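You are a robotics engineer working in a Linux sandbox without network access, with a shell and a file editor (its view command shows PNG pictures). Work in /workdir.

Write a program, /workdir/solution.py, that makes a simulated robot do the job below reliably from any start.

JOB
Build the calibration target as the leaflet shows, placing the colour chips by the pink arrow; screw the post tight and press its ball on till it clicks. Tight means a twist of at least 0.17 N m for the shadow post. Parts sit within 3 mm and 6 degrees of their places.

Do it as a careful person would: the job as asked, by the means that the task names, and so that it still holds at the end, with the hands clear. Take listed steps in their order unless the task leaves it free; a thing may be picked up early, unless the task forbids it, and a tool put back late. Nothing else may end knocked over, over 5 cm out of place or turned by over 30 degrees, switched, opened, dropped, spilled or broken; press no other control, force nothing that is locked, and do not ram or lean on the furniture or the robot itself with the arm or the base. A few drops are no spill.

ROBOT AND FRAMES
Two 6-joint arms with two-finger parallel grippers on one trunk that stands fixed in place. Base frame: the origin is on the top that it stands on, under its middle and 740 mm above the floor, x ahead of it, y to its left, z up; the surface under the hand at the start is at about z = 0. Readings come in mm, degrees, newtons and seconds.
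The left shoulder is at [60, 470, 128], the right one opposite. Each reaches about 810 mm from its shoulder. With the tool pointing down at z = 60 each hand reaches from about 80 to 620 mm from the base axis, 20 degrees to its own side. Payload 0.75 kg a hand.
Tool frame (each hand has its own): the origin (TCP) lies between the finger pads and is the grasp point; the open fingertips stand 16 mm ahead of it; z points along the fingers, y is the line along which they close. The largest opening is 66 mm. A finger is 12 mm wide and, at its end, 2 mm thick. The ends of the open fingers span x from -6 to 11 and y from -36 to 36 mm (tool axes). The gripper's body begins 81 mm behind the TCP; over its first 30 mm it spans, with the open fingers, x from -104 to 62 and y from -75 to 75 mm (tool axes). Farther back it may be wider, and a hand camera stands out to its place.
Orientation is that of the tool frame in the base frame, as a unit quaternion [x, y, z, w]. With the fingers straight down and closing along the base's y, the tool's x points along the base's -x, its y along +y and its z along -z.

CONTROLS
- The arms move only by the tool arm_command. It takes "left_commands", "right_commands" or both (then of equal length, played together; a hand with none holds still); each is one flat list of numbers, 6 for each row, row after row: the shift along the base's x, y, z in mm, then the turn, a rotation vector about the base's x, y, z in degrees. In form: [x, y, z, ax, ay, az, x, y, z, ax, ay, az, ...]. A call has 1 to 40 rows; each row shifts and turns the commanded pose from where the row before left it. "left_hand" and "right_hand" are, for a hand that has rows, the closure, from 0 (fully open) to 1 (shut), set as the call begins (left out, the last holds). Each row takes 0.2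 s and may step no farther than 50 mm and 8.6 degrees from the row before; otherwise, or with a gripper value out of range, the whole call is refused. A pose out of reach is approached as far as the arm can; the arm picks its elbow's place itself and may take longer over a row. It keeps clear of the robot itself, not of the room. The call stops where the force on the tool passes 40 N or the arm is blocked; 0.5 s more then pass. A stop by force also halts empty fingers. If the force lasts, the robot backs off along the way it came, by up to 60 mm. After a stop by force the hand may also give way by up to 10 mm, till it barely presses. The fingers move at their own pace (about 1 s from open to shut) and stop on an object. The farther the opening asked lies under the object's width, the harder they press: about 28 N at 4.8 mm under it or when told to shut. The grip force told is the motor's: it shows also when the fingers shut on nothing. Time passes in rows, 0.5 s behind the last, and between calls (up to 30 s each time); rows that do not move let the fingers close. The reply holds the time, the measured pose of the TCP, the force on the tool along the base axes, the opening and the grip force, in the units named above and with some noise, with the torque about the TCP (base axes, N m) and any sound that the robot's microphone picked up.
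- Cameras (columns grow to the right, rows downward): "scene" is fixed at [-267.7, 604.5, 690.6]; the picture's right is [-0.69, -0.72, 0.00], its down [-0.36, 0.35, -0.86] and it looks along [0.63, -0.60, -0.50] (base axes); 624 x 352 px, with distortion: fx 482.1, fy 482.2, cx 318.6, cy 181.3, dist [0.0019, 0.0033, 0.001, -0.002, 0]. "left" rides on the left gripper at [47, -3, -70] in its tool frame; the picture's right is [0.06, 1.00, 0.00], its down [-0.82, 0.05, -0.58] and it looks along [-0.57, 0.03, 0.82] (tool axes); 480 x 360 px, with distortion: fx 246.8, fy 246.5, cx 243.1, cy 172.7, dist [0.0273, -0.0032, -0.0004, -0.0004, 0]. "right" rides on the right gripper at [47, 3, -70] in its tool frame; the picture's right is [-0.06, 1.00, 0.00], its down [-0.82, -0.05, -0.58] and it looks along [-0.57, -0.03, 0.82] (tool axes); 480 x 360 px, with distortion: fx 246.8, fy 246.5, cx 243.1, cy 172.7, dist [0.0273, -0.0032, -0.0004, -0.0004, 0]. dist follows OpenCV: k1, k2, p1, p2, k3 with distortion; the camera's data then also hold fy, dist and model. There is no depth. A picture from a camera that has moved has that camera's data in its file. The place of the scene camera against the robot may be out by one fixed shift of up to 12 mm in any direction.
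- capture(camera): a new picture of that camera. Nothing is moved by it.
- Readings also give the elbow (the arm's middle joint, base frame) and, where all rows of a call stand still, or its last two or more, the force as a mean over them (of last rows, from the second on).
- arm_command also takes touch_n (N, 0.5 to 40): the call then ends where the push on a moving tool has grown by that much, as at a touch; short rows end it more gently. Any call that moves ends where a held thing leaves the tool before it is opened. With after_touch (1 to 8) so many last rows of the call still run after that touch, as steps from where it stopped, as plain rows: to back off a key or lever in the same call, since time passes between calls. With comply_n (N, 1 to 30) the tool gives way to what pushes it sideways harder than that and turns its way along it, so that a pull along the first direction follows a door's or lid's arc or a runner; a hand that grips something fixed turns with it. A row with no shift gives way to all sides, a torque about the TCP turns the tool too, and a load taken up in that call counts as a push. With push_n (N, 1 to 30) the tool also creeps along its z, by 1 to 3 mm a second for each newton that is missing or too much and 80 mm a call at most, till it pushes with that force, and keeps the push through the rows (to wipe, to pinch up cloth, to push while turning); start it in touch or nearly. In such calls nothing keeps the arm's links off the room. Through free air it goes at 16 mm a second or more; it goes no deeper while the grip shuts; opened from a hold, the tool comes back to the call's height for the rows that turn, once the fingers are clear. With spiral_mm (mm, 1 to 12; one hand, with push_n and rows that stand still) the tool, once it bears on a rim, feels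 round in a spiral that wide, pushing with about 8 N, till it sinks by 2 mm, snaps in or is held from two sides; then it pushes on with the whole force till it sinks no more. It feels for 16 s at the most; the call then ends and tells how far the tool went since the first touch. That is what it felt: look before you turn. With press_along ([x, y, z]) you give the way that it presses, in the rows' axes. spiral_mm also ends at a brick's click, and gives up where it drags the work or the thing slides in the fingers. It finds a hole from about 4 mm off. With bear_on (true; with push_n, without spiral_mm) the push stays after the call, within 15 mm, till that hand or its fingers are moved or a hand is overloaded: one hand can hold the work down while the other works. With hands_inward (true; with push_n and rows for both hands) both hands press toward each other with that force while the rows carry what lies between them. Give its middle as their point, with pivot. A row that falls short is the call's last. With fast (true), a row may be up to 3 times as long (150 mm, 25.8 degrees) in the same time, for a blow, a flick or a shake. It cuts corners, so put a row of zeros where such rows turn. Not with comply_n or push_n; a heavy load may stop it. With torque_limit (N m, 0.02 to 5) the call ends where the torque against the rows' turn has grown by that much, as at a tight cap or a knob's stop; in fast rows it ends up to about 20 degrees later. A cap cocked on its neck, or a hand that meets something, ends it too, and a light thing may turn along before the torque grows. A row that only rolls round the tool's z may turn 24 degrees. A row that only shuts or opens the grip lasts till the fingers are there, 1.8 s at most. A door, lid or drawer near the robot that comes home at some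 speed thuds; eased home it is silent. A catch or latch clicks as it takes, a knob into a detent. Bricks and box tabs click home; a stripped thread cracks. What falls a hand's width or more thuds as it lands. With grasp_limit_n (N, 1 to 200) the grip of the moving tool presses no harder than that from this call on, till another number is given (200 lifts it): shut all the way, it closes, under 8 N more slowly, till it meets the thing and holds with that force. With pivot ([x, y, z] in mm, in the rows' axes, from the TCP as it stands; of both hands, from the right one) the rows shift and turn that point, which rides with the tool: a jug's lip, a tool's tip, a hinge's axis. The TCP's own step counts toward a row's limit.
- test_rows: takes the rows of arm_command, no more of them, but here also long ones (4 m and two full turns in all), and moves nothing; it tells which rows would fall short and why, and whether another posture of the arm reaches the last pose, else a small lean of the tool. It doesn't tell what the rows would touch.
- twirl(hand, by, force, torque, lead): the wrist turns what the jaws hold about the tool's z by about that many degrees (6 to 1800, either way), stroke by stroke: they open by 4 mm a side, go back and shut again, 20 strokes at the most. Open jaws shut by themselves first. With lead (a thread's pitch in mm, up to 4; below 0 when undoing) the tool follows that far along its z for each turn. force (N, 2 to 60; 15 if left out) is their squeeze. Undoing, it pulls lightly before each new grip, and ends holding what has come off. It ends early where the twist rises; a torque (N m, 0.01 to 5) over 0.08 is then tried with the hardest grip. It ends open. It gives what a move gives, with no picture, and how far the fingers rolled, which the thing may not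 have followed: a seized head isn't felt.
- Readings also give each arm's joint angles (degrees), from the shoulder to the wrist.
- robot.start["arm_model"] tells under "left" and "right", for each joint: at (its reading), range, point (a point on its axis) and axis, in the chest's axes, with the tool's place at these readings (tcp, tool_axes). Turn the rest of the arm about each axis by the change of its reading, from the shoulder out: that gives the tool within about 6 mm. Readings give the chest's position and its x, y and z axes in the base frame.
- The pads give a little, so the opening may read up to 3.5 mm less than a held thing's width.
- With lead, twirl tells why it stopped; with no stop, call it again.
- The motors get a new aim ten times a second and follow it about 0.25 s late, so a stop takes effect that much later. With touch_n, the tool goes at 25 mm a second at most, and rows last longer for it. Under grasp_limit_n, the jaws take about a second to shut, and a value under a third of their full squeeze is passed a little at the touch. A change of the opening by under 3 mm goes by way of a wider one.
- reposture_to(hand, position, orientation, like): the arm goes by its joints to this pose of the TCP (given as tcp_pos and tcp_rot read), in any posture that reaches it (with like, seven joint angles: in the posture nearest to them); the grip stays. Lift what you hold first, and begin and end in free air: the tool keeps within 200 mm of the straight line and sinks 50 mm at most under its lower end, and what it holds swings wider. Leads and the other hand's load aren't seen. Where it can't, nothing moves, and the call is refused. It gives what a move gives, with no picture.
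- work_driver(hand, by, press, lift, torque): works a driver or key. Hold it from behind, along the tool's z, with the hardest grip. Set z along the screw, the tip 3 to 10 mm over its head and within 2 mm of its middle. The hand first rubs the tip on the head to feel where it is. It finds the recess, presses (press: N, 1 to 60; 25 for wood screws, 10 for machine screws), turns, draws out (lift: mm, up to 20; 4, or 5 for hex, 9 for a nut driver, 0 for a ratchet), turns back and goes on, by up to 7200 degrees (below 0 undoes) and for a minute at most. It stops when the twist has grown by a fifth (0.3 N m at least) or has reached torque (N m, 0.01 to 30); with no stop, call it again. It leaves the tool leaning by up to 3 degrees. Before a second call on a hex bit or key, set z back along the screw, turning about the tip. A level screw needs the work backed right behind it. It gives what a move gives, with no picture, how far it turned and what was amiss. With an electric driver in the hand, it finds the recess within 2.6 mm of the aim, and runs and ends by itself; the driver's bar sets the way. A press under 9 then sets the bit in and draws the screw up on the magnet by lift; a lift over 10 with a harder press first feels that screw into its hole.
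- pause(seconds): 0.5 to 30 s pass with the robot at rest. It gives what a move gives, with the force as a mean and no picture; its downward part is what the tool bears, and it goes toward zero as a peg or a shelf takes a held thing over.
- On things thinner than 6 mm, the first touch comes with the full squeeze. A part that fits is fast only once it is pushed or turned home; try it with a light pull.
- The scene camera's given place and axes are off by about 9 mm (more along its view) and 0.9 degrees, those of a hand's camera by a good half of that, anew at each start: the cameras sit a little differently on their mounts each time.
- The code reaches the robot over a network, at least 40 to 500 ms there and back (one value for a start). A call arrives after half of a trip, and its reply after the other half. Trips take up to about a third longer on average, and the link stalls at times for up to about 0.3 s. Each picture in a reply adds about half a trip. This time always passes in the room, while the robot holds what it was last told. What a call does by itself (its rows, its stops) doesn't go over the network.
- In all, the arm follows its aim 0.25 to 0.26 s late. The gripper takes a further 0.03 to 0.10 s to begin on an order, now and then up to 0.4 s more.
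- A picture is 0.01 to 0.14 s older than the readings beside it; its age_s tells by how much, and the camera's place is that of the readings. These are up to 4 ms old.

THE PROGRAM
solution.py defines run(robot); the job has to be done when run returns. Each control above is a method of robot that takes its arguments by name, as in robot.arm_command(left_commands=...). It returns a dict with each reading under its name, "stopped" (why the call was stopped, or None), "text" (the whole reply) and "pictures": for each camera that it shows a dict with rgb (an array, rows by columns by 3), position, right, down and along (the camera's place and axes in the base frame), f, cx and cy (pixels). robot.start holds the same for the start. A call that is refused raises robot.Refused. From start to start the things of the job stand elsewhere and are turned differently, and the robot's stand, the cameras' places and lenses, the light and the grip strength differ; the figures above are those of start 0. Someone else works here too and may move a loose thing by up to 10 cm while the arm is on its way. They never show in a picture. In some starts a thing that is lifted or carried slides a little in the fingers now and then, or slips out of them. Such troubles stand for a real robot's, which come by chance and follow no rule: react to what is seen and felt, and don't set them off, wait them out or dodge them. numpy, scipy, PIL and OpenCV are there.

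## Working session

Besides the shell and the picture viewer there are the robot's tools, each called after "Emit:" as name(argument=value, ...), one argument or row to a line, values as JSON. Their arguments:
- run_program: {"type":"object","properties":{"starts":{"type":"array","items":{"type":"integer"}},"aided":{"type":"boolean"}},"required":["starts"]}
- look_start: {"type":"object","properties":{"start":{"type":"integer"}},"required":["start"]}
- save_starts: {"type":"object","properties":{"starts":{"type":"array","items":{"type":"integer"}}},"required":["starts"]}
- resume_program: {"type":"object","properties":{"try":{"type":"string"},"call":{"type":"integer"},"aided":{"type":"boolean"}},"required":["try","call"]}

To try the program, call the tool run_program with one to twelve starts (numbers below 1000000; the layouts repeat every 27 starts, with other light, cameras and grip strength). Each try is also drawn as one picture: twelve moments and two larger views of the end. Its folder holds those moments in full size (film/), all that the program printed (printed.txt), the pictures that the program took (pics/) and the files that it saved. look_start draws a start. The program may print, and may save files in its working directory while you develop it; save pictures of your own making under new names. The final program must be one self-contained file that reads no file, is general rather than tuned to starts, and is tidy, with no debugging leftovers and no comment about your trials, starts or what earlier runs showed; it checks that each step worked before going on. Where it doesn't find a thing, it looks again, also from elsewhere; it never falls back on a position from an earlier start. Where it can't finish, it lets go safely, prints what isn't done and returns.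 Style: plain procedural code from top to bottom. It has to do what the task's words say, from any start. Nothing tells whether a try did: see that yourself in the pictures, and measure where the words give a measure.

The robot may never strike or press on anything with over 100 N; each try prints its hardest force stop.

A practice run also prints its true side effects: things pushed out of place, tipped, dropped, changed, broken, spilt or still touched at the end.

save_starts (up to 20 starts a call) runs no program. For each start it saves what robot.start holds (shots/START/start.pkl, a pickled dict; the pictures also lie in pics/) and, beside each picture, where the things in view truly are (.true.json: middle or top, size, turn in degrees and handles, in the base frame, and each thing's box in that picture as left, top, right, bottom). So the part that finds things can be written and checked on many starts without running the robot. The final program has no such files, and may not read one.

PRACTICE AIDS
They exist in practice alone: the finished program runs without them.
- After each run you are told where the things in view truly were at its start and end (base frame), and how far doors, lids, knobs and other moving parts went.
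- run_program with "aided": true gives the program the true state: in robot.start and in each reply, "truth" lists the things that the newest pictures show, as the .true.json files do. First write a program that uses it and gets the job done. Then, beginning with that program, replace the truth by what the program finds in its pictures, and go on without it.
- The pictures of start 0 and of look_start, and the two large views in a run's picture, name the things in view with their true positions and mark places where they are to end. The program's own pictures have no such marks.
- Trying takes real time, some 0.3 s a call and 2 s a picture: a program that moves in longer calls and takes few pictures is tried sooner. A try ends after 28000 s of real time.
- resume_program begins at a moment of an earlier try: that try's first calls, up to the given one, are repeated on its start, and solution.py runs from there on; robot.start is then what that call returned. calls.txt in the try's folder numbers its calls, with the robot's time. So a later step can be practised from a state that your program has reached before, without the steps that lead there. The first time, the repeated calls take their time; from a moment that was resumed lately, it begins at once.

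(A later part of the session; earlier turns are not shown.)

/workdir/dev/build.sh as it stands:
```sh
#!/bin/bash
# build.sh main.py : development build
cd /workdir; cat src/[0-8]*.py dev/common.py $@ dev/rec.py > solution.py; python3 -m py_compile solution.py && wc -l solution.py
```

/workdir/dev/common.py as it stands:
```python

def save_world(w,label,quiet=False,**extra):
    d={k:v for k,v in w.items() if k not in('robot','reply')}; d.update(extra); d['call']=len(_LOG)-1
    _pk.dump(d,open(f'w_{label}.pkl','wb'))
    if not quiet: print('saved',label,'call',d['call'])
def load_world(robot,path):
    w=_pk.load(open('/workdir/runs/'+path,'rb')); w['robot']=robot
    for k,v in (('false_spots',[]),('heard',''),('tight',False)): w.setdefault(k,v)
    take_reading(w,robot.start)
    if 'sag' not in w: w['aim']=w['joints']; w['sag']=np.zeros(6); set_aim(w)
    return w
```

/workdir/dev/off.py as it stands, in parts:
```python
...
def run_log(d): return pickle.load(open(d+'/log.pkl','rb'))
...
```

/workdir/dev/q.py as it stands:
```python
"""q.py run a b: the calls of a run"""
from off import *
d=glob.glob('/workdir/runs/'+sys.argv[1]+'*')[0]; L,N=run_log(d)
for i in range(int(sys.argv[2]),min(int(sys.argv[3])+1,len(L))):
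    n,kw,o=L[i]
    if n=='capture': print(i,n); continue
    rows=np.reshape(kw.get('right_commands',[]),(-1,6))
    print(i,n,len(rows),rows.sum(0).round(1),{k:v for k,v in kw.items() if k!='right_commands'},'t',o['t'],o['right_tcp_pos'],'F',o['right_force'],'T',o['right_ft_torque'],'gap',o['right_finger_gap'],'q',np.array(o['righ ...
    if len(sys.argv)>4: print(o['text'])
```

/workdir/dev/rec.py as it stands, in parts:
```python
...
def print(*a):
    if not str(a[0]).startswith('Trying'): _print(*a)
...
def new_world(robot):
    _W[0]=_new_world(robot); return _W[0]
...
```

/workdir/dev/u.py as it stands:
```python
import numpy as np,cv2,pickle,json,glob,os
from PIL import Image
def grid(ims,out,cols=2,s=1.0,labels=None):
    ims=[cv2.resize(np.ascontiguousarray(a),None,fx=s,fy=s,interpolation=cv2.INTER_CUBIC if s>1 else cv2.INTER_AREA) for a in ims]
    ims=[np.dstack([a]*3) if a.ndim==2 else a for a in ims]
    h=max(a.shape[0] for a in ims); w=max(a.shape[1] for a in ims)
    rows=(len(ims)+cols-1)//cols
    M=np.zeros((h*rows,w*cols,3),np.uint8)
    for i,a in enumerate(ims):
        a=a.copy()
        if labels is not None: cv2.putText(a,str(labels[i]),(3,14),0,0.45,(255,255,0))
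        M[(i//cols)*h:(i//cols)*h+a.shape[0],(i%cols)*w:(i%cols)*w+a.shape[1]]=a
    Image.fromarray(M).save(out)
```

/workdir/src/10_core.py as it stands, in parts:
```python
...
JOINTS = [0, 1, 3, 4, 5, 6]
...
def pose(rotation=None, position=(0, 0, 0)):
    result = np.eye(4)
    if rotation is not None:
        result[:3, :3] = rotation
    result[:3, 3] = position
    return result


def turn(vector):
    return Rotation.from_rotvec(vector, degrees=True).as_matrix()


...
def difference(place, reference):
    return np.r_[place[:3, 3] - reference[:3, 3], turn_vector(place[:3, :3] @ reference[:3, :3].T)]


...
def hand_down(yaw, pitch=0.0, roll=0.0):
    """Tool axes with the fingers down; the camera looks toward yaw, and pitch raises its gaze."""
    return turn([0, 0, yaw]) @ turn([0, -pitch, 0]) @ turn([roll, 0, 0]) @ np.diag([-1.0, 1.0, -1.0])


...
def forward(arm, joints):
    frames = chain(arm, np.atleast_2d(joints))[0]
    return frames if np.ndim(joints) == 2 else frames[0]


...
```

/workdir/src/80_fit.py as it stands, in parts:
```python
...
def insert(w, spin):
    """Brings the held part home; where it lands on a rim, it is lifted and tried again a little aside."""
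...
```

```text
truly, at the end (base frame, mm): target plate middle [355.0, -206.0, 30.0], turned -92.0 degrees; black target ring middle [355.0, -206.0, 32.0], turned -29.0 degrees; grey target ring middle [354.0, -207.0, 33.0], turned 87.0 degrees; white target ring middle [354.0, -207.0, 33.0], turned 46.0 degrees; red colour chip middle [415.0, -208.0, 35.0], turned 88.0 degrees; orange colour chip middle [323.0, -257.0, 35.0], turned -32.0 degrees; yellow colour chip middle [282.0, -63.0, 19.0], turned 61.0 degrees; green colour chip middle [383.0, -259.0, 35.0], turned -62.0 degrees; blue colour chip middle [252.0, -73.0, 19.0], turned 60.0 degrees; purple colour chip middle [295.0, -204.0, 35.0], turned -92.0 degrees; shadow post middle [355.0, -206.0, 70.0], turned -138.0 degrees; post ball middle [355.0, -206.0, 105.0], turned 59.0 degrees; target kit board middle [357.0, -247.0, 8.0], turned -90.0 degrees; blue t-shirt middle [508.0, 408.0, 39.0], its own corners (two of the hem, then the upper outer ends) [[569.0, 434.0, 5.0], [518.0, 386.0, 5.0], [401.0, 419.0, 5.0], [484.0, 448.0, 5.0]], the middle of its top edge [492.0, 429.0, 82.0], 17% lying open; leaflet middle [628.0, -228.0, 133.0], turned -91.0 degrees; laundry basket middle [490.0, 288.0, 38.0], turned -180.0 degrees
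105 laid down yellow chip
126 laid down orange chip
161 laid down red chip
213 laid down blue chip
[stop] 234 stopped in row 7 (right hand): the force on the tool passed its limit at 42 N (the reading
234 laid down green chip
wring 0.27
[text] 376 heard: snap
The calibration target is built.
cpu 53.1 calls 388

start 39: the program ran to its end; ended at 1546 s after 742 calls; force stops 0; side effects: none; picture: runs/030_start39/film.png
truly, at the start (base frame, mm): target plate middle [297.0, -222.0, 30.0], turned 71.0 degrees; black target ring middle [497.0, -342.0, 17.0], turned -179.0 degrees; grey target ring middle [402.0, -402.0, 17.0], turned 25.0 degrees; white target ring middle [297.0, -525.0, 13.0], turned 82.0 degrees; orange colour chip middle [312.0, 95.0, 9.0], turned -14.0 degrees; yellow colour chip middle [208.0, 64.0, 9.0], turned 59.0 degrees; green colour chip middle [490.0, -4.0, 19.0], turned 1.0 degrees; blue colour chip middle [350.0, -47.0, 19.0], turned -96.0 degrees; purple colour chip middle [273.0, -3.0, 19.0], turned 20.0 degrees; shadow post middle [222.0, -456.0, 42.0], turned 126.0 degrees; post ball middle [412.0, -544.0, 10.0], turned -33.0 degrees; blue t-shirt middle [508.0, 408.0, 39.0], its own corners (two of the hem, then the upper outer ends) [[569.0, 434.0, 5.0], [518.0, 386.0, 5.0], [401.0, 419.0, 5.0], [484.0, 448.0, 5.0]], the middle of its top edge [492.0, 429.0, 82.0], 17% lying open; laundry basket middle [490.0, 288.0, 38.0], turned -180.0 degrees; orange t-shirt middle [480.0, 189.0, 39.0], its own corners (two of the hem, then the upper outer ends) [[475.0, 108.0, 6.0], [457.0, 184.0, 5.0], [578.0, 206.0, 5.0], [407.0, 128.0, 7.0]], the middle of its top edge [533.0, 281.0, 6.0], 17% lying open;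 target kit board middle [360.0, -232.0, 8.0], turned -90.0 degrees
truly, at the end (base frame, mm): target plate middle [297.0, -222.0, 30.0], turned 71.0 degrees; grey target ring middle [297.0, -222.0, 33.0], turned 52.0 degrees; white target ring middle [297.0, -221.0, 33.0], turned -147.0 degrees; red colour chip middle [241.0, -203.0, 35.0], turned 71.0 degrees; orange colour chip middle [342.0, -183.0, 35.0], turned -49.0 degrees; yellow colour chip middle [308.0, -280.0, 35.0], turned -79.0 degrees; green colour chip middle [285.0, -163.0, 35.0], turned -79.0 degrees; blue colour chip middle [252.0, -260.0, 35.0], turned -139.0 degrees; purple colour chip middle [354.0, -241.0, 35.0], turned 71.0 degrees; shadow post middle [297.0, -222.0, 70.0], turned -50.0 degrees; post ball middle [414.0, -401.0, 20.0], turned -130.0 degrees; blue t-shirt middle [508.0, 408.0, 39.0], its own corners (two of the hem, then the upper outer ends) [[569.0, 434.0, 5.0], [518.0, 386.0, 5.0], [401.0, 419.0, 5.0], [484.0, 448.0, 5.0]], the middle of its top edge [492.0, 429.0, 82.0], 17% lying open; target kit board middle [360.0, -232.0, 8.0], turned -90.0 degrees; laundry basket middle [490.0, 288.0, 38.0], turned -180.0 degrees; orange t-shirt middle [480.0, 189.0, 39.0], its own corners (two of the hem, then the upper outer ends) [[475.0, 108.0, 6.0], [457.0, 184.0, 5.0], [578.0, 206.0, 5.0], [407.0, 128.0, 7.0]], the middle of its top edge [533.0, 281.0, 6.0], 17% lying open; leaflet middle [630.0, -188.0, 133.0], turned -90.0 degrees
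37 the black ring has been moved
142 laid down orange chip
236 laid down green chip
wring 0.27
369 laid down ball
462 laid down ball
482 laid down ball
512 laid down ball
541 laid down ball
571 laid down ball
600 laid down ball
631 laid down ball
661 laid down ball
684 laid down ball
708 laid down ball
738 laid down ball
Not done: the ball is not fitted
cpu 74.2 calls 742

start 41: the program ran to its end; ended at 659 s after 353 calls; force stops 0; side effects: none; picture: runs/030_start41/film.png
truly, at the start (base frame, mm): target plate middle [180.0, -245.0, 26.0], turned 24.0 degrees; black target ring middle [460.0, -144.0, 17.0], turned -7.0 degrees; grey target ring middle [486.0, -299.0, 17.0], turned -32.0 degrees; white target ring middle [399.0, -413.0, 17.0], turned 159.0 degrees; red colour chip middle [397.0, -27.0, 19.0], turned 82.0 degrees; orange colour chip middle [350.0, 13.0, 19.0], turned -105.0 degrees; yellow colour chip middle [308.0, 1.0, 19.0], turned -169.0 degrees; green colour chip middle [500.0, -104.0, 19.0], turned 78.0 degrees; blue colour chip middle [349.0, -47.0, 19.0], turned -97.0 degrees; purple colour chip middle [279.0, -83.0, 19.0], turned -166.0 degrees; shadow post middle [372.0, -178.0, 42.0], turned 142.0 degrees; post ball middle [412.0, -314.0, 20.0], turned -158.0 degrees; blue t-shirt middle [508.0, 408.0, 39.0], its own corners (two of the hem, then the upper outer ends) [[569.0, 434.0, 5.0], [518.0, 386.0, 5.0], [401.0, 419.0, 5.0], [484.0, 448.0, 5.0]], the middle of its top edge [492.0, 429.0, 82.0], 17% lying open; laundry basket middle [490.0, 288.0, 38.0], turned -180.0 degrees; orange t-shirt middle [480.0, 189.0, 39.0], its own corners (two of the hem, then the upper outer ends) [[475.0, 108.0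, 6.0], [457.0, 184.0, 5.0], [578.0, 206.0, 5.0], [407.0, 128.0, 7.0]], the middle of its top edge [533.0, 281.0, 6.0], 17% lying open; target kit board middle [356.0, -232.0, 8.0], turned -91.0 degrees
truly, at the end (base frame, mm): target plate middle [180.0, -245.0, 26.0], turned 24.0 degrees; black target ring middle [180.0, -245.0, 28.0], turned 35.0 degrees; grey target ring middle [181.0, -245.0, 28.0], turned -9.0 degrees; white target ring middle [181.0, -245.0, 28.0], turned -148.0 degrees; red colour chip middle [155.0, -190.0, 28.0], turned 114.0 degrees; orange colour chip middle [239.0, -251.0, 35.0], turned -96.0 degrees; yellow colour chip middle [144.0, -293.0, 28.0], turned -126.0 degrees; green colour chip middle [214.0, -196.0, 33.0], turned 144.0 degrees; blue colour chip middle [120.0, -238.0, 25.0], turned -96.0 degrees; purple colour chip middle [203.0, -299.0, 32.0], turned -156.0 degrees; shadow post middle [176.0, -245.0, 66.0], turned -58.0 degrees; post ball middle [173.0, -245.0, 101.0], turned -105.0 degrees; blue t-shirt middle [508.0, 408.0, 39.0], its own corners (two of the hem, then the upper outer ends) [[569.0, 434.0, 5.0], [518.0, 386.0, 5.0], [401.0, 419.0, 5.0], [484.0, 448.0, 5.0]], the middle of its top edge [492.0, 429.0, 82.0], 17% lying open; target kit board middle [356.0, -232.0, 8.0], turned -91.0 degrees; laundry basket middle [490.0, 288.0, 38.0], turned -180.0 degrees; orange t-shirt middle [480.0, 189.0, 39.0], its own corners (two of the hem, then the upper outer ends) [[475.0, 108.0, 6.0], [457.0, 184.0, 5.0], [578.0, 206.0, 5.0], [407.0, 128.0, 7.0]], the middle of its top edge [533.0, 281.0, 6.0], 17% lying open
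wring 0.27
[text] 341 heard: snap
The calibration target is built.
cpu 44.6 calls 353

start 42: the program ran to its end; ended at 730 s after 420 calls; force stops 0; side effects: none; picture: runs/030_start42/film.png
truly, at the start (base frame, mm): target plate middle [360.0, -187.0, 30.0], turned -90.0 degrees; black target ring middle [498.0, -453.0, 17.0], turned -86.0 degrees; grey target ring middle [205.0, -162.0, 15.0], turned -47.0 degrees; white target ring middle [322.0, -401.0, 17.0], turned -20.0 degrees; red colour chip middle [505.0, 15.0, 19.0], turned 5.0 degrees; orange colour chip middle [389.0, -29.0, 19.0], turned 101.0 degrees; yellow colour chip middle [309.0, 4.0, 19.0], turned -69.0 degrees; green colour chip middle [430.0, -47.0, 19.0], turned -70.0 degrees; blue colour chip middle [350.0, -47.0, 19.0], turned -96.0 degrees; purple colour chip middle [270.0, -47.0, 19.0], turned -79.0 degrees; shadow post middle [245.0, -448.0, 42.0], turned 126.0 degrees; post ball middle [392.0, -499.0, 20.0], turned 14.0 degrees; blue t-shirt middle [508.0, 408.0, 39.0], its own corners (two of the hem, then the upper outer ends) [[569.0, 434.0, 5.0], [518.0, 386.0, 5.0], [401.0, 419.0, 5.0], [484.0, 448.0, 5.0]], the middle of its top edge [492.0, 429.0, 82.0], 17% lying open; laundry basket middle [490.0, 288.0, 38.0], turned -180.0 degrees; orange t-shirt middle [480.0, 189.0, 39.0], its own corners (two of the hem, then the upper outer ends) [[475.0, 108.0, 6.0], [457.0, 184.0, 5.0], [578.0, 206.0, 5.0], [407.0, 128.0, 7.0]], the middle of its top edge [533.0, 281.0, 6.0], 17% lying open; target kit board middle [360.0, -232.0, 8.0], turned -90.0 degrees
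truly, at the end (base frame, mm): target plate middle [360.0, -187.0, 30.0], turned -90.0 degrees; black target ring middle [360.0, -187.0, 32.0], turned -12.0 degrees; grey target ring middle [360.0, -188.0, 33.0], turned -179.0 degrees; white target ring middle [360.0, -188.0, 33.0], turned 9.0 degrees; red colour chip middle [420.0, -187.0, 35.0], turned 180.0 degrees; orange colour chip middle [330.0, -239.0, 35.0], turned 150.0 degrees; yellow colour chip middle [330.0, -135.0, 35.0], turned -60.0 degrees; green colour chip middle [390.0, -239.0, 35.0], turned -60.0 degrees; blue colour chip middle [390.0, -135.0, 35.0], turned -120.0 degrees; purple colour chip middle [300.0, -187.0, 35.0], turned -90.0 degrees; shadow post middle [360.0, -187.0, 70.0], turned -143.0 degrees; post ball middle [360.0, -187.0, 105.0], turned 59.0 degrees; target kit board middle [360.0, -232.0, 8.0], turned -90.0 degrees; blue t-shirt middle [508.0, 408.0, 39.0], its own corners (two of the hem, then the upper outer ends) [[569.0, 434.0, 5.0], [518.0, 386.0, 5.0], [401.0, 419.0, 5.0], [484.0, 448.0, 5.0]], the middle of its top edge [492.0, 429.0, 82.0], 17% lying open; leaflet middle [630.0, -188.0, 133.0], turned -90.0 degrees; laundry basket middle [490.0, 288.0, 38.0], turned -180.0 degrees
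157 the fingers did not close on the red chip
169 the fingers did not close on the red chip
185 laid down red chip
wring 0.22
[text] 408 heard: snap
The calibration target is built.
cpu 53.7 calls 420

start 48: the program ran to its end; ended at 838 s after 402 calls; force stops 0; side effects: none; picture: runs/030_start48/film.png
truly, at the start (base frame, mm): target plate middle [214.0, -204.0, 30.0], turned 24.0 degrees; black target ring middle [474.0, -490.0, 17.0], turned -123.0 degrees; grey target ring middle [439.0, -174.0, 17.0], turned -72.0 degrees; white target ring middle [211.0, -375.0, 17.0], turned 25.0 degrees; red colour chip middle [421.0, 2.0, 19.0], turned -82.0 degrees; orange colour chip middle [314.0, 84.0, 9.0], turned 130.0 degrees; yellow colour chip middle [242.0, 100.0, 9.0], turned 138.0 degrees; green colour chip middle [398.0, -53.0, 19.0], turned -61.0 degrees; blue colour chip middle [302.0, -63.0, 19.0], turned 46.0 degrees; purple colour chip middle [184.0, -35.0, 11.0], turned 112.0 degrees; shadow post middle [232.0, -464.0, 42.0], turned 17.0 degrees; post ball middle [363.0, -540.0, 10.0], turned -63.0 degrees; blue t-shirt middle [508.0, 408.0, 39.0], its own corners (two of the hem, then the upper outer ends) [[569.0, 434.0, 5.0], [518.0, 386.0, 5.0], [401.0, 419.0, 5.0], [484.0, 448.0, 5.0]], the middle of its top edge [492.0, 429.0, 82.0], 17% lying open; laundry basket middle [490.0, 288.0, 38.0], turned -180.0 degrees; orange t-shirt middle [480.0, 189.0, 39.0], its own corners (two of the hem, then the upper outer ends) [[475.0, 108.0, 6.0], [457.0, 184.0, 5.0], [578.0, 206.0, 5.0], [407.0, 128.0, 7.0]], the middle of its top edge [533.0, 281.0, 6.0], 17% lying open; target kit board middle [350.0, -243.0, 8.0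], turned -90.0 degrees
truly, at the end (base frame, mm): target plate middle [214.0, -204.0, 30.0], turned 24.0 degrees; black target ring middle [214.0, -203.0, 32.0], turned -55.0 degrees; grey target ring middle [214.0, -203.0, 33.0], turned -49.0 degrees; white target ring middle [214.0, -203.0, 33.0], turned 48.0 degrees; red colour chip middle [189.0, -149.0, 35.0], turned -156.0 degrees; orange colour chip middle [274.0, -210.0, 35.0], turned 174.0 degrees; yellow colour chip middle [179.0, -252.0, 35.0], turned 144.0 degrees; green colour chip middle [249.0, -155.0, 35.0], turned -36.0 degrees; blue colour chip middle [154.0, -198.0, 35.0], turned 84.0 degrees; shadow post middle [214.0, -204.0, 70.0], turned -151.0 degrees; post ball middle [214.0, -204.0, 105.0], turned 80.0 degrees; blue t-shirt middle [508.0, 408.0, 39.0], its own corners (two of the hem, then the upper outer ends) [[569.0, 434.0, 5.0], [518.0, 386.0, 5.0], [401.0, 419.0, 5.0], [484.0, 448.0, 5.0]], the middle of its top edge [492.0, 429.0, 82.0], 17% lying open; laundry basket middle [490.0, 288.0, 38.0], turned -180.0 degrees; target kit board middle [350.0, -243.0, 8.0], turned -90.0 degrees; orange t-shirt middle [480.0, 189.0, 39.0], its own corners (two of the hem, then the upper outer ends) [[475.0, 108.0, 6.0], [457.0, 184.0, 5.0], [578.0, 206.0, 5.0], [407.0, 128.0, 7.0]], the middle of its top edge [533.0, 281.0, 6.0], 17% lying open
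125 laid down orange chip
160 laid down red chip
196 laid down purple chip
242 the plate was not where it had been
wring 0.29
[text] 390 heard: snap
The calibration target is built.
cpu 50.2 calls 402

start 49: the program ran to its end; ended at 780 s after 414 calls; force stops 0; side effects: none; picture: runs/030_start49/film.png
truly, at the start (base frame, mm): target plate middle [209.0, -203.0, 28.0], turned -132.0 degrees; black target ring middle [202.0, -447.0, 13.0], turned 129.0 degrees; grey target ring middle [369.0, -393.0, 17.0], turned 61.0 degrees; white target ring middle [475.0, -434.0, 17.0], turned 69.0 degrees; red colour chip middle [447.0, 18.0, 19.0], turned -160.0 degrees; orange colour chip middle [385.0, 39.0, 19.0], turned 133.0 degrees; yellow colour chip middle [265.0, 85.0, 9.0], turned 99.0 degrees; green colour chip middle [438.0, -99.0, 19.0], turned -85.0 degrees; blue colour chip middle [358.0, -24.0, 19.0], turned 0.0 degrees; purple colour chip middle [187.0, -36.0, 11.0], turned -39.0 degrees; shadow post middle [416.0, -532.0, 32.0], turned 19.0 degrees; post ball middle [213.0, -352.0, 20.0], turned -70.0 degrees; blue t-shirt middle [508.0, 408.0, 39.0], its own corners (two of the hem, then the upper outer ends) [[569.0, 433.0, 5.0], [518.0, 386.0, 5.0], [401.0, 419.0, 5.0], [484.0, 448.0, 5.0]], the middle of its top edge [492.0, 428.0, 82.0], 17% lying open; laundry basket middle [490.0, 287.0, 38.0], turned -180.0 degrees; target kit board middle [360.0, -232.0, 8.0], turned -90.0 degrees; orange t-shirt middle [480.0, 189.0, 39.0], its own corners (two of the hem, then the upper outer ends) [[475.0, 108.0, 6.0], [457.0, 184.0, 5.0], [578.0, 205.0, 5.0], [407.0, 128.0, 7.0]], the middle of its top edge [533.0, 281.0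, 6.0], 17% lying open
truly, at the end (base frame, mm): target plate middle [209.0, -203.0, 28.0], turned -132.0 degrees; black target ring middle [209.0, -203.0, 31.0], turned -164.0 degrees; grey target ring middle [210.0, -203.0, 31.0], turned 108.0 degrees; white target ring middle [210.0, -203.0, 31.0], turned 162.0 degrees; red colour chip middle [252.0, -244.0, 38.0], turned -131.0 degrees; orange colour chip middle [151.0, -222.0, 27.0], turned -162.0 degrees; yellow colour chip middle [220.0, -144.0, 34.0], turned 78.0 degrees; green colour chip middle [196.0, -262.0, 31.0], turned -12.0 degrees; blue colour chip middle [265.0, -185.0, 39.0], turned 18.0 degrees; purple colour chip middle [164.0, -163.0, 28.0], turned -42.0 degrees; shadow post middle [204.0, -203.0, 68.0], turned -63.0 degrees; post ball middle [201.0, -203.0, 103.0], turned -38.0 degrees; target kit board middle [360.0, -232.0, 8.0], turned -90.0 degrees; blue t-shirt middle [508.0, 408.0, 39.0], its own corners (two of the hem, then the upper outer ends) [[569.0, 433.0, 5.0], [518.0, 386.0, 5.0], [401.0, 419.0, 5.0], [484.0, 448.0, 5.0]], the middle of its top edge [492.0, 428.0, 82.0], 17% lying open; laundry basket middle [490.0, 287.0, 38.0], turned -180.0 degrees; orange t-shirt middle [480.0, 189.0, 39.0], its own corners (two of the hem, then the upper outer ends) [[475.0, 108.0, 6.0], [457.0, 184.0, 5.0], [578.0, 205.0, 5.0], [407.0, 128.0, 7.0]], the middle of its top edge [533.0, 281.0, 6.0], 17% lying open
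[text] 42 right hand out of reach, approached as far as the arm can: row 2 (row 2: the arm would meet the robo
43 the fingers met something on their way to the black ring
59 laid down black ring
155 the fingers did not close on the orange chip
214 laid down purple chip
wring 0.26
[text] 402 heard: snap
The calibration target is built.
cpu 51.7 calls 414
```

```bash
cd /workdir/dev; python3 show.py 030_start36 | sed -n '/^9[0-9] /,/^2[5-9][0-9] /p' | grep -v -E "sunk|line_up" | cut -c1-170 | head -70; python3 q.py 030_start36 230 236 | cut -c1-330
```

```text
91 locate yellow 0.66 (array([251.9,  69.3,   7.4]), 0, array([-0.1,  0.5, -0.8]))
91 verify yellow {'share': 0.0, 'error': array([ 0., -0.,  0.,  0.,  0.,  0.])}
93 pregrasp yellow 0.71 0.81 (array([-0.2,  0.3, -0.1]), 0) pitch 7.5 gap 38.0
98 descended yellow {'miss': array([-0.55, -0.13, -0.3 ])}
99 closed yellow {'gap': 20.9}
101 grip yellow 0.74 [-0.3 -0.1  0.2 -0.  -0.   0. ] | 0.76 [-0.5 -0.   0.7 -0.1 -0.1  0.1] at [-1.4 -0.1 12.4]
103 grip yellow 0.69 [ 0.1 -0.4 -0.1 -0.  -0.3  0. ] | 0.69 [ 0.3 -0.3 -0.4 -0.  -0.2  0.1] at [-1.3 -0.4 12.3]
105 rest yellow [291.7 -66.2  18.4] 0 [ 0.5 -0.6  0.  -0.  -0.1  0. ]
109 locate yellow 0.71 (array([291.7, -66.6,  17.9]), 0, array([-0.5,  0.2, -0.6]))
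109 verify yellow {'share': 0.45, 'error': array([ 0.4 ,  0.7 , -0.83, -0.6 , -0.54,  0.25])}
110 plate 0.9 84 [-0.2 -0.   0.2  0.1  0.  -0.1]
110 verify yellow {'share': 0.4, 'error': array([ 0.91, -1.29,  0.21, -0.99, -0.53,  0.31])}
112 plate 0.91 172 [ 0.1  0.   0.   0.1 -0.   0. ]
112 verify yellow {'share': 0.56, 'error': array([ 0.4 , -0.93,  0.8 ,  0.11,  0.04,  0.03])}
114 locate orange 0.81 (array([316.2, 107.4,   7.6]), 0, array([ 0.4,  0.9, -1. ]))
114 verify orange {'share': 0.0, 'error': array([0., 0., 0., 0., 0., 0.])}
116 pregrasp orange 0.74 0.84 (array([ 0.5,  0.3, -0.4]), 0) pitch -37.5 gap 38.0
118 descended orange {'miss': array([-0.43,  1.13,  2.35])}
119 closed orange {'gap': 20.9}
121 grip orange 0.91 [ 0.3  0.   0.  -0.2  0.4  0.2] | 0.91 [ 0.3  0.  -0.  -0.3  0.5  0.3] at [0.1 0.  9.6]
124 grip orange 0.77 [-0.1 -0.   0.   0.2  0.1 -0.2] | 0.77 [-0.  -0.  -0.1  0.2  0.1 -0.3] at [0.  0.  9.6]
126 rest orange [ 408.  -367.6   18.4] 0 [ 0.6  0.6 -0.4 -0.  -0.1  0.3]
130 locate orange 0.7 (array([ 408.5, -367.2,   17.7]), 0, array([-0.2, -0.1, -0.3]))
130 verify orange {'share': 0.0, 'error': array([0., 0., 0., 0., 0., 0.])}
132 pregrasp orange 0.72 0.76 (array([-0.1, -0.1, -0.1]), 0) pitch 0.0 gap 38.0
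134 descended orange {'miss': array([-0.59,  0.42, -0.28])}
135 closed orange {'gap': 20.9}
138 grip orange 0.71 [-0.1  0.1 -0.1 -0.2 -0.1  0.3] | 0.72 [-0.   0.1 -0.1 -0.3 -0.2  0.5] at [ 0.3  0.1 13.5]
138 plate 0.88 113 [ 0.5  0.2  0.4 -0.1 -0.1  0.1]
142 grip orange 0.84 [ 0.1  0.1 -0.1 -0.1  0.6  0.2] | 0.66 [ 1.1  0.1 -1.8 -0.2 -7.1  0. ] at [ 0.4  0.2 13.4]
142 plate 0.78 59 [-0.1 -0.1 -0.1 -0.  -0.  -0.1]
147 plate 0.85 97 [ 0.1  0.   0.  -0.  -0.1  0.1]
147 verify orange {'share': 0.67, 'error': array([ 0.3 , -0.28, -0.21, -0.33,  0.38, -0.45])}
149 locate red ch 0.65 (array([491.7,  21.2,  18. ]), 0, array([ 0.1, -0. ,  0.2]))
149 verify red ch {'share': 0.0, 'error': array([ 0.,  0.,  0., -0., -0., -0.])}
151 pregrasp red ch 0.65 0.66 (array([ 0.7,  1.1, -0.9]), 0) pitch -30.0 gap 38.0
154 descended red ch {'miss': array([-0.35, -1.  ,  0.32])}
155 closed red ch {'gap': 20.9}
157 grip red ch 0.5 [ 0.2  0.  -0.1  0.  -0.1  0. ] | 0.8 [-0.3 -0.  -0.5 -0.2  1.2  0.2] at [-0.6  0.  11.6]
159 grip red ch 0.68 [-0.2  0.  -0.2  0.  -0.1  0.1] | 0.7 [  0.1  -0.   -2.7  -0.2 -11.7   0.2] at [-1.3 -0.  10.9]
161 rest red ch [ 423.  -367.8   18.4] 0 [-0.1  0.1 -0.4  0.  -0.2 -0.2]
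165 locate red ch 0.72 (array([ 422.9, -367.7,   18.1]), 0, array([-0., -0., -0.]))
165 verify red ch {'share': 0.33, 'error': array([ 0.63,  0.01,  0.26,  0.11, -0.  ,  0.2 ])}
167 pregrasp red ch 0.75 0.78 (array([-0. ,  0.1, -0.2]), 0) pitch 0.0 gap 38.0
169 descended red ch {'miss': array([-0.49,  1.08,  0.03])}
170 closed red ch {'gap': 20.9}
173 grip red ch 0.8 [ 0.1  0.1  0.1 -0.1  0.4  0.1] | 0.81 [ 0.   0.2  0.2 -0.2  0.6  0. ] at [-0.   0.1 12.9]
173 plate 0.85 112 [-0.3 -0.2 -0.1 -0.1  0.1 -0. ]
176 grip red ch 0.88 [-0.   0.   0.  -0.1 -0.1  0.4] | 0.88 [-0.   0.   0.  -0.1 -0.1  0.4] at [-0.1  0.2 13. ]
176 plate 0.76 89 [-0.   0.2 -0.2  0.  -0.   0.1]
181 plate 0.87 108 [ 0.   0.   0.1 -0.  -0.  -0. ]
181 verify red ch {'share': 0.69, 'error': array([-0.06,  0.23, -0.2 , -0.04, -0.14,  0.  ])}
183 locate purple 0.61 (array([209.1, -44.7,  12.9]), 29, array([ 0.4,  0.8, -0.5]))
183 verify purple {'share': 0.0, 'error': array([-0.,  0.,  0.,  0.,  0.,  0.])}
185 pregrasp purple 0.56 0.58 (array([0.1, 0.1, 0. ]), 29) pitch -15.0 gap 38.0
187 descended purple {'miss': array([ 0.43, -0.93,  0.36])}
188 closed purple {'gap': 21.3}
191 grip purple 0.88 [ 0.5  0.   0.3 -0.1  2.3 -0.1] | 0.89 [ 0.2  0.2  1.  -0.   2.4 -0.1] at [ 0.9  0.  12.3]
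191 plate 0.93 94 [ 0.2  0.1  0.1 -0.   0.  -0. ]
194 grip purple 0.9 [-0.2  0.1  0.4 -0.1  0.6 -0.1] | 0.91 [-0.3  0.1  0.6 -0.2  0.8 -0.1] at [ 0.7  0.1 12.7]
194 plate 0.89 45 [-0.3  0.   0.1  0.1 -0.  -0.1]
199 plate 0.91 83 [ 0.1 -0.3  0.1 -0.  -0.1  0.1]
199 verify purple {'share': 0.57, 'error': array([ 0.41, -0.76,  0.48,  1.51, -0.05, -0.19])}
201 locate blue c 0.67 (array([383.6,  -0.1,  17.7]), 0, array([ 0.1, -0.1,  0.5]))
201 verify blue c {'share': 0.0, 'error': array([-0.,  0.,  0., -0., -0.,  0.])}
203 pregrasp blue c 0.68 0.71 (array([ 0. ,  0.3, -0.5]), 0) pitch 15.0 gap 38.0
206 descended blue c {'miss': array([-0.3 , -2.13, -1.64])}
207 closed blue c {'gap': 20.9}
209 grip blue c 0.8 [ 0.3 -0.2 -0.  -0.1 -0.2  0.4] | 0.82 [ 0.1 -0.2  0.2 -0.1 -0.4  0.6] at [-0.2 -0.2 12.9]
211 grip blue c 0.79 [-0.1  0.1  0.1  0.1 -0.  -0.1] | 0.78 [-0.2  0.1  0.2  0.2 -0.1 -0.1] at [-0.3 -0.1 13. ]
230 arm_command 7 [ -0.1   0.1 -27.   -1.3   0.3  -0.2] {} t 494.2 [257.4, -82.0, 47.5] F [0.0, -3.6, 16.9] T [-0.25, 0.17, 0.04] gap 20.9 q [ 62.4  18.  101.9   1.9  52.7   1.6] 
231 arm_command 7 [ -3.6  -2.4 -10.3  -1.3   0.6   0.4] {} t 496.6 [257.6, -80.2, 46.9] F [-0.3, -3.2, 25.4] T [-0.25, 0.05, 0.03] gap 20.9 q [ 62.5  18.4 101.4   1.6  52.9   1.6] 
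232 arm_command 7 [-2.5 -2.8 -6.4 -0.8  0.5  0.1] {} t 498.9 [256.4, -81.2, 45.3] F [-0.9, -4.4, 27.3] T [-0.08, 0.11, 0.07] gap 21.3 q [ 62.6  18.3 102.    1.6  52.4   1.3] 
233 arm_command 7 [-1.8 -2.2 -5.4 -0.8  0.6 -0.1] {} t 501.2 [255.7, -81.3, 43.8] F [-0.8, -5.1, 37.3] T [-0.22, 0.19, 0.08] gap 20.9 q [ 62.7  18.6 101.7   1.7  52.9   1.4] 
234 arm_command 10 [ 0.5  0.8 -9.5  0.4 -0.2 -0. ] {} t 503.5 [255.8, -79.9, 44.2] F [-0.7, -1.9, 0.8] T [0.06, 0.01, 0.03] gap 20.9 q [ 62.7  18.6 101.7   1.8  52.6   1.4] stopped in row 7 (right hand): the force on the tool passed its limit at 42 N (the readings are from after the stop); the commanded pose is now the measured 
235 arm_command 1 [0. 0. 0. 0. 0. 0.] {'right_hand': 0.48484848484848486} t 504.8 [255.8, -80.6, 44.2] F [-0.7, -1.6, -0.4] T [0.06, -0.03, 0.03] gap 33.8 q [ 62.7  18.6 101.6   1.7  52.8   1.4] 
236 arm_command 6 [-5.1 -9.  33.3 -1.2  0.7  0.2] {} t 506.9 [249.7, -92.0, 68.8] F [-0.1, -0.5, -3.2] T [0.06, 0.02, 0.04] gap 33.8 q [ 62.7  15.6 100.8   1.7  59.1   1.5] 
```

```bash
cd /workdir; python3 - <<'E'
import sys; sys.path.insert(0,'/workdir/dev')
from off import *
ims=[]
for s in (36,31):
    fs=sorted(glob.glob(f'/workdir/runs/030_start{s}/film/*'))
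    a=[np.array(Image.open(f).convert('RGB')) for f in fs]
    print(s,[os.path.basename(f) for f in fs])
    ims+=[a[0],a[-1],cv2.absdiff(a[0],a[-1])]
montage(ims,'/workdir/dev/a.png',3,0.9,None)
E
```

```text
36 ['00_0s.png', '01_23s.png', '02_95s.png', '03_123s.png', '04_156s.png', '05_198s.png', '06_287s.png', '07_357s.png', '08_445s.png', '09_550s.png', '10_760s.png', '11_845s.png']
31 ['00_0s.png', '01_26s.png', '02_85s.png', '03_118s.png', '04_152s.png', '05_188s.png', '06_237s.png', '07_296s.png', '08_365s.png', '09_478s.png', '10_599s.png', '11_743s.png']
```

View /workdir/dev/a.png

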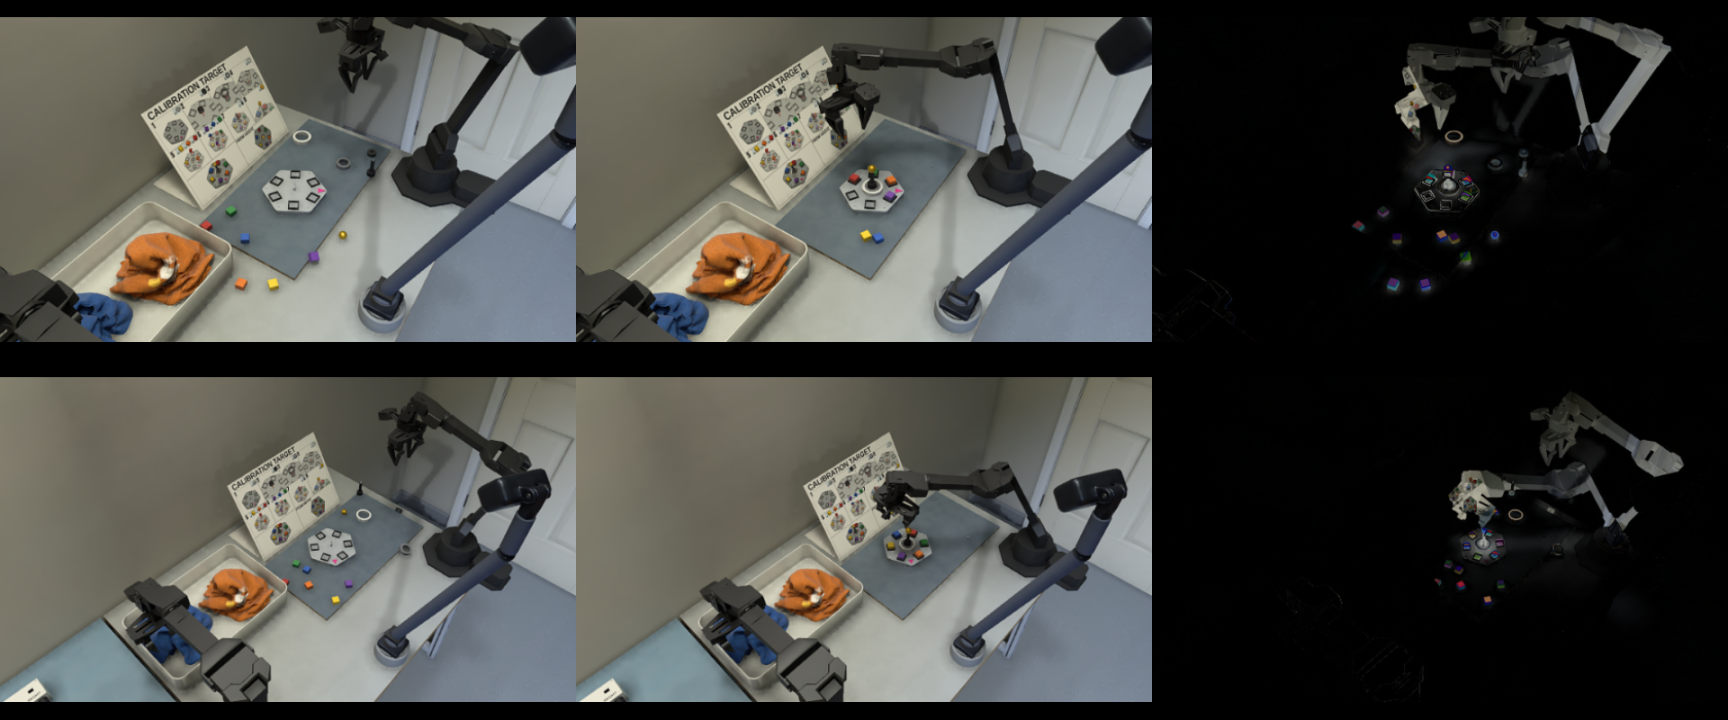

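```bash
cd /workdir/dev; cat > sc.py <<'E'
from off import *
for d in sorted(glob.glob('/workdir/runs/030_start*')):
    L,N=run_log(d); k=0; last=None
    for i,(n,kw,o) in enumerate(L):
        if 'out of reach' in o.get('text',''):
            q=np.array(o['right_joint angles'])[JOINTS]
            if last is None or np.abs(q-last).max()>8:
                print(d[-2:],i,o['right_tcp_pos'],q,[l for l in o['text'].split('\n') if 'out of reach' in l][0][60:260])
            last=q
E
python3 sc.py; python3 show.py 030_start28 | sed -n '/ball/p' | grep -E "locate|pregr|desc" | cut -c1-150| head -12
```

```text
28 362 [184.6, -518.6, 44.7] [-24.3 -25.5 152.9   2.3  61.1   3.6] ow 6 (row 6: the arm would meet the robot's body; short by 3.0 mm and 0.0 degrees)
31 57 [195.9, -370.1, 50.9] [ 53.3 -33.3 157.6 -19.2  48.8  58.2] ow 5 (row 5: the arm would meet the robot's body; short by 3.0 mm and 0.0 degrees)
49 42 [198.3, -444.5, 39.8] [ 21.2 -31.7 157.8  -9.5  53.5  14. ] ow 2 (row 2: the arm would meet the robot's body; short by 4.0 mm and 0.0 degrees)
339 locate ball 0.85 (array([ 199.1, -453.6,    8.9]), 0, array([0.1, 0. , 0.4]))
341 pregrasp ball 0.64 0.3 (array([ 0. , -0.2,  0.2]), 0) pitch -7.5 gap 38.0
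349 locate ball 0.07 (array([ 198. , -459.2,    8.6]), 0, array([-1.1, -5.6, -0.3]))
359 locate ball 0.87 (array([ 182.5, -521.1,    8.5]), 0, array([ 0.3,  0.2, -0.5]))
361 pregrasp ball 0.81 0.91 (array([ 0.1, -0.2,  0.1]), 0) pitch -7.5 gap 38.0
369 descended ball {'miss': array([ -1.89,  -4.53, -18.18])}
378 locate ball 0.88 (array([ 182.5, -521.4,    8.6]), 0, array([-0.1, -0.2, -0.1]))
380 pregrasp ball 0.87 0.91 (array([0.1, 0. , 0. ]), 0) pitch -7.5 gap 38.0
388 descended ball {'miss': array([ -0.61,  -1.71, -22.94])}
397 locate ball 0.86 (array([ 182.5, -521.5,    8.9]), 0, array([-0. , -0.1,  0.4]))
399 pregrasp ball 0.83 0.91 (array([ 0.1,  0.1, -0.1]), 0) pitch -7.5 gap 38.0
404 descended ball {'miss': array([ -0.2 ,  -0.42, -23.47])}
```

```bash
cd /workdir; cat > dev/exp20.py <<'E'
def run(robot):
    w=new_world(robot); out=[]
    here=forward(w['arm'],w['joints']); sh=w['arm']['points'][0]*[1,1,0]
    def test(tools):
        P=[here]+list(tools); rows=[difference(b,a) for a,b in zip(P[:-1],P[1:])]
        return robot.test_rows(right_commands=np.ravel(rows).tolist())
    first=True
    for bearing in (0,):
      for yaw in (0,45,90,135):
        for lean in (-30,-15,0,15,30):
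          for z in (20,):
            R=turn([0,0,bearing])@turn([0,-lean,0])@hand_down(yaw)
            rs=np.arange(250,95,-5)
            tools=[pose(R,sh+turn([0,0,bearing])@[260,0,150])]+[pose(R,sh+turn([0,0,bearing])@[r,0,z]) for r in rs]
            r=test(tools); out.append((bearing,yaw,lean,z,rs,r['text']))
            if first: print({k:v for k,v in r.items() if k!='text'}); print(r['text'][:900]); first=False
    _pk.dump(out,open('map.pkl','wb'))
E
dev/build.sh dev/exp20.py
```

```text
1795 solution.py
```

Emit:
resume_program(
  try="030_start28",
  call=0,
)

```text
refused: call: 1 to 507 in that try
```

Emit:
resume_program(
  try="030_start28",
  call=1,
)

```text
start 28: the program ran to its end; ended at 4 s after 0 calls; force stops 0; side effects: none; picture: runs/031_start28/film.png
truly, at the start (base frame, mm): target plate middle [371.0, -252.0, 30.0], turned 164.0 degrees; black target ring middle [235.0, -533.0, 7.0], turned -4.0 degrees; grey target ring middle [152.0, -186.0, 7.0], turned -169.0 degrees; white target ring middle [456.0, -446.0, 17.0], turned 149.0 degrees; red colour chip middle [382.0, -3.0, 19.0], turned 162.0 degrees; orange colour chip middle [296.0, 76.0, 9.0], turned 69.0 degrees; yellow colour chip middle [254.0, 88.0, 9.0], turned -179.0 degrees; green colour chip middle [443.0, -40.0, 19.0], turned -43.0 degrees; blue colour chip middle [330.0, -31.0, 19.0], turned -4.0 degrees; purple colour chip middle [193.0, -17.0, 11.0], turned 80.0 degrees; shadow post middle [211.0, -353.0, 42.0], turned 154.0 degrees; post ball middle [196.0, -451.0, 10.0], turned 99.0 degrees; target kit board middle [360.0, -232.0, 8.0], turned -90.0 degrees; orange t-shirt middle [480.0, 189.0, 39.0], its own corners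 (two of the hem, then the upper outer ends) [[475.0, 108.0, 6.0], [457.0, 184.0, 5.0], [578.0, 205.0, 5.0], [407.0, 128.0, 7.0]], the middle of its top edge [533.0, 281.0, 6.0], 17% lying open; leaflet middle [630.0, -188.0, 133.0], turned -90.0 degrees; laundry basket middle [490.0, 287.0, 38.0], turned -180.0 degrees
truly, at the end (base frame, mm): target plate middle [371.0, -252.0, 30.0], turned 164.0 degrees; black target ring middle [235.0, -533.0, 7.0], turned -4.0 degrees; grey target ring middle [152.0, -186.0, 7.0], turned -169.0 degrees; white target ring middle [456.0, -446.0, 17.0], turned 149.0 degrees; red colour chip middle [382.0, -3.0, 19.0], turned 162.0 degrees; orange colour chip middle [296.0, 76.0, 9.0], turned 69.0 degrees; yellow colour chip middle [254.0, 88.0, 9.0], turned -179.0 degrees; green colour chip middle [443.0, -40.0, 19.0], turned -43.0 degrees; blue colour chip middle [330.0, -31.0, 19.0], turned -4.0 degrees; purple colour chip middle [193.0, -17.0, 11.0], turned 80.0 degrees; shadow post middle [211.0, -353.0, 42.0], turned 154.0 degrees; post ball middle [196.0, -451.0, 10.0], turned 99.0 degrees; blue t-shirt middle [508.0, 408.0, 39.0], its own corners (two of the hem, then the upper outer ends) [[569.0, 433.0, 5.0], [518.0, 386.0, 5.0], [401.0, 419.0, 5.0], [484.0, 448.0, 5.0]], the middle of its top edge [492.0, 428.0, 82.0], 17% lying open; laundry basket middle [490.0, 287.0, 38.0], turned -180.0 degrees; target kit board middle [360.0, -232.0, 8.0], turned -90.0 degrees; orange t-shirt middle [480.0, 189.0, 39.0], its own corners (two of the hem, then the upper outer ends) [[475.0, 108.0, 6.0], [457.0, 184.0, 5.0], [578.0, 205.0, 5.0], [407.0, 128.0, 7.0]], the middle of its top edge [533.0, 281.0, 6.0], 17% lying open
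Traceback (most recent call last):
  File "solution.py", line 1791, in run
    try: _run(r)
         ~~~~^^^
  File "solution.py", line 1737, in run
    w=new_world(robot); out=[]
  File "solution.py", line 1775, in new_world
    _W[0]=_new_world(robot); return _W[0]
          ~~~~~~~~~~^^^^^^^
  File "solution.py", line 725, in new_world
    mount = inv(read_pose(start, "right")) @ reported_camera(start["pictures"]["right"])
                                                             ~~~~~~~~~~~~~~~~~^^^^^^^^^
KeyError: 'right'

cpu 0.0 calls 0
```

```bash
cd /workdir; sed -i "s#w=new_world(robot); out=\[\]#w=load_world(robot,'030_start28/w_ready.pkl'); out=[]#" dev/exp20.py; dev/build.sh dev/exp20.py
```

```text
1795 solution.py
```

Emit:
resume_program(
  try="030_start28",
  call=1,
)

```text
start 28: the program ran to its end; ended at 5 s after 20 calls; force stops 0; side effects: none; picture: runs/032_start28/film.png
truly, at the start (base frame, mm): target plate middle [371.0, -252.0, 30.0], turned 164.0 degrees; black target ring middle [235.0, -533.0, 7.0], turned -4.0 degrees; grey target ring middle [152.0, -186.0, 7.0], turned -169.0 degrees; white target ring middle [456.0, -446.0, 17.0], turned 149.0 degrees; red colour chip middle [382.0, -3.0, 19.0], turned 162.0 degrees; orange colour chip middle [296.0, 76.0, 9.0], turned 69.0 degrees; yellow colour chip middle [254.0, 88.0, 9.0], turned -179.0 degrees; green colour chip middle [443.0, -40.0, 19.0], turned -43.0 degrees; blue colour chip middle [330.0, -31.0, 19.0], turned -4.0 degrees; purple colour chip middle [193.0, -17.0, 11.0], turned 80.0 degrees; shadow post middle [211.0, -353.0, 42.0], turned 154.0 degrees; post ball middle [196.0, -451.0, 10.0], turned 99.0 degrees; target kit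 board middle [360.0, -232.0, 8.0], turned -90.0 degrees; orange t-shirt middle [480.0, 189.0, 39.0], its own corners (two of the hem, then the upper outer ends) [[475.0, 108.0, 6.0], [457.0, 184.0, 5.0], [578.0, 205.0, 5.0], [407.0, 128.0, 7.0]], the middle of its top edge [533.0, 281.0, 6.0], 17% lying open; leaflet middle [630.0, -188.0, 133.0], turned -90.0 degrees; laundry basket middle [490.0, 287.0, 38.0], turned -180.0 degrees
truly, at the end (base frame, mm): target plate middle [371.0, -252.0, 30.0], turned 164.0 degrees; black target ring middle [235.0, -533.0, 7.0], turned -4.0 degrees; grey target ring middle [152.0, -186.0, 7.0], turned -169.0 degrees; white target ring middle [456.0, -446.0, 17.0], turned 149.0 degrees; red colour chip middle [382.0, -3.0, 19.0], turned 162.0 degrees; orange colour chip middle [296.0, 76.0, 9.0], turned 69.0 degrees; yellow colour chip middle [254.0, 88.0, 9.0], turned -179.0 degrees; green colour chip middle [443.0, -40.0, 19.0], turned -43.0 degrees; blue colour chip middle [330.0, -31.0, 19.0], turned -4.0 degrees; purple colour chip middle [193.0, -17.0, 11.0], turned 80.0 degrees; shadow post middle [211.0, -353.0, 42.0], turned 154.0 degrees; post ball middle [196.0, -451.0, 10.0], turned 99.0 degrees; blue t-shirt middle [508.0, 408.0, 39.0], its own corners (two of the hem, then the upper outer ends) [[569.0, 433.0, 5.0], [518.0, 386.0, 5.0], [401.0, 419.0, 5.0], [484.0, 448.0, 5.0]], the middle of its top edge [492.0, 428.0, 82.0], 17% lying open; laundry basket middle [490.0, 287.0, 38.0], turned -180.0 degrees; target kit board middle [360.0, -232.0, 8.0], turned -90.0 degrees; orange t-shirt middle [480.0, 189.0, 39.0], its own corners (two of the hem, then the upper outer ends) [[475.0, 108.0, 6.0], [457.0,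 184.0, 5.0], [578.0, 205.0, 5.0], [407.0, 128.0, 7.0]], the middle of its top edge [533.0, 281.0, 6.0], 17% lying open
{'stopped': None, 'right hand would fall short': "row 29, 30, 31, 32 (row 29: the arm would meet the robot's body; short by 4.0 mm and 0.0 degrees; no clear posture reaches the last pose from here)", 'pictures': {}}
right hand would fall short: row 29, 30, 31, 32 (row 29: the arm would meet the robot's body; short by 4.0 mm and 0.0 degrees; no clear posture reaches the last pose from here)
cpu 0.1 calls 20
```

```bash
cd /workdir; python3 - <<'E'
import pickle,re
for b,yaw,lean,z,rs,t in pickle.load(open('runs/032_start28/map.pkl','rb')):
    m=re.search(r'row (\d+)[^(]*\((.*?);',t)
    print(yaw,lean,z,(rs[int(m.group(1))-2] if int(m.group(1))>1 else 'first',m.group(2)[7:]) if m else t[:80])
E
```

```text
0 -30 20 (np.int64(115), " the arm would meet the robot's body")
0 -15 20 (np.int64(120), " the arm would meet the robot's body")
0 0 20 (np.int64(130), " the arm would meet the robot's body")
0 15 20 (np.int64(180), " the arm would meet the robot's body")
0 30 20 (np.int64(200), " the arm would meet the robot's body")
45 -30 20 (np.int64(140), " the arm would meet the robot's body")
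45 -15 20 (np.int64(150), " the arm would meet the robot's body")
45 0 20 (np.int64(165), " the arm would meet the robot's body")
45 15 20 (np.int64(185), " the arm would meet the robot's body")
45 30 20 (np.int64(210), " the arm would meet the robot's body")
90 -30 20 (np.int64(140), " the arm would meet the robot's body")
90 -15 20 (np.int64(150), " the arm would meet the robot's body")
90 0 20 (np.int64(165), " the arm would meet the robot's body")
90 15 20 (np.int64(200), " the arm would meet the robot's body")
90 30 20 (np.int64(220), "the arm would meet the robot's body")
135 -30 20 (np.int64(135), " the arm would meet the robot's body")
135 -15 20 (np.int64(150), " the arm would meet the robot's body")
135 0 20 (np.int64(165), " the arm would meet the robot's body")
135 15 20 (np.int64(185), " the arm would meet the robot's body")
135 30 20 (np.int64(235), "the arm would meet the robot's body")
```

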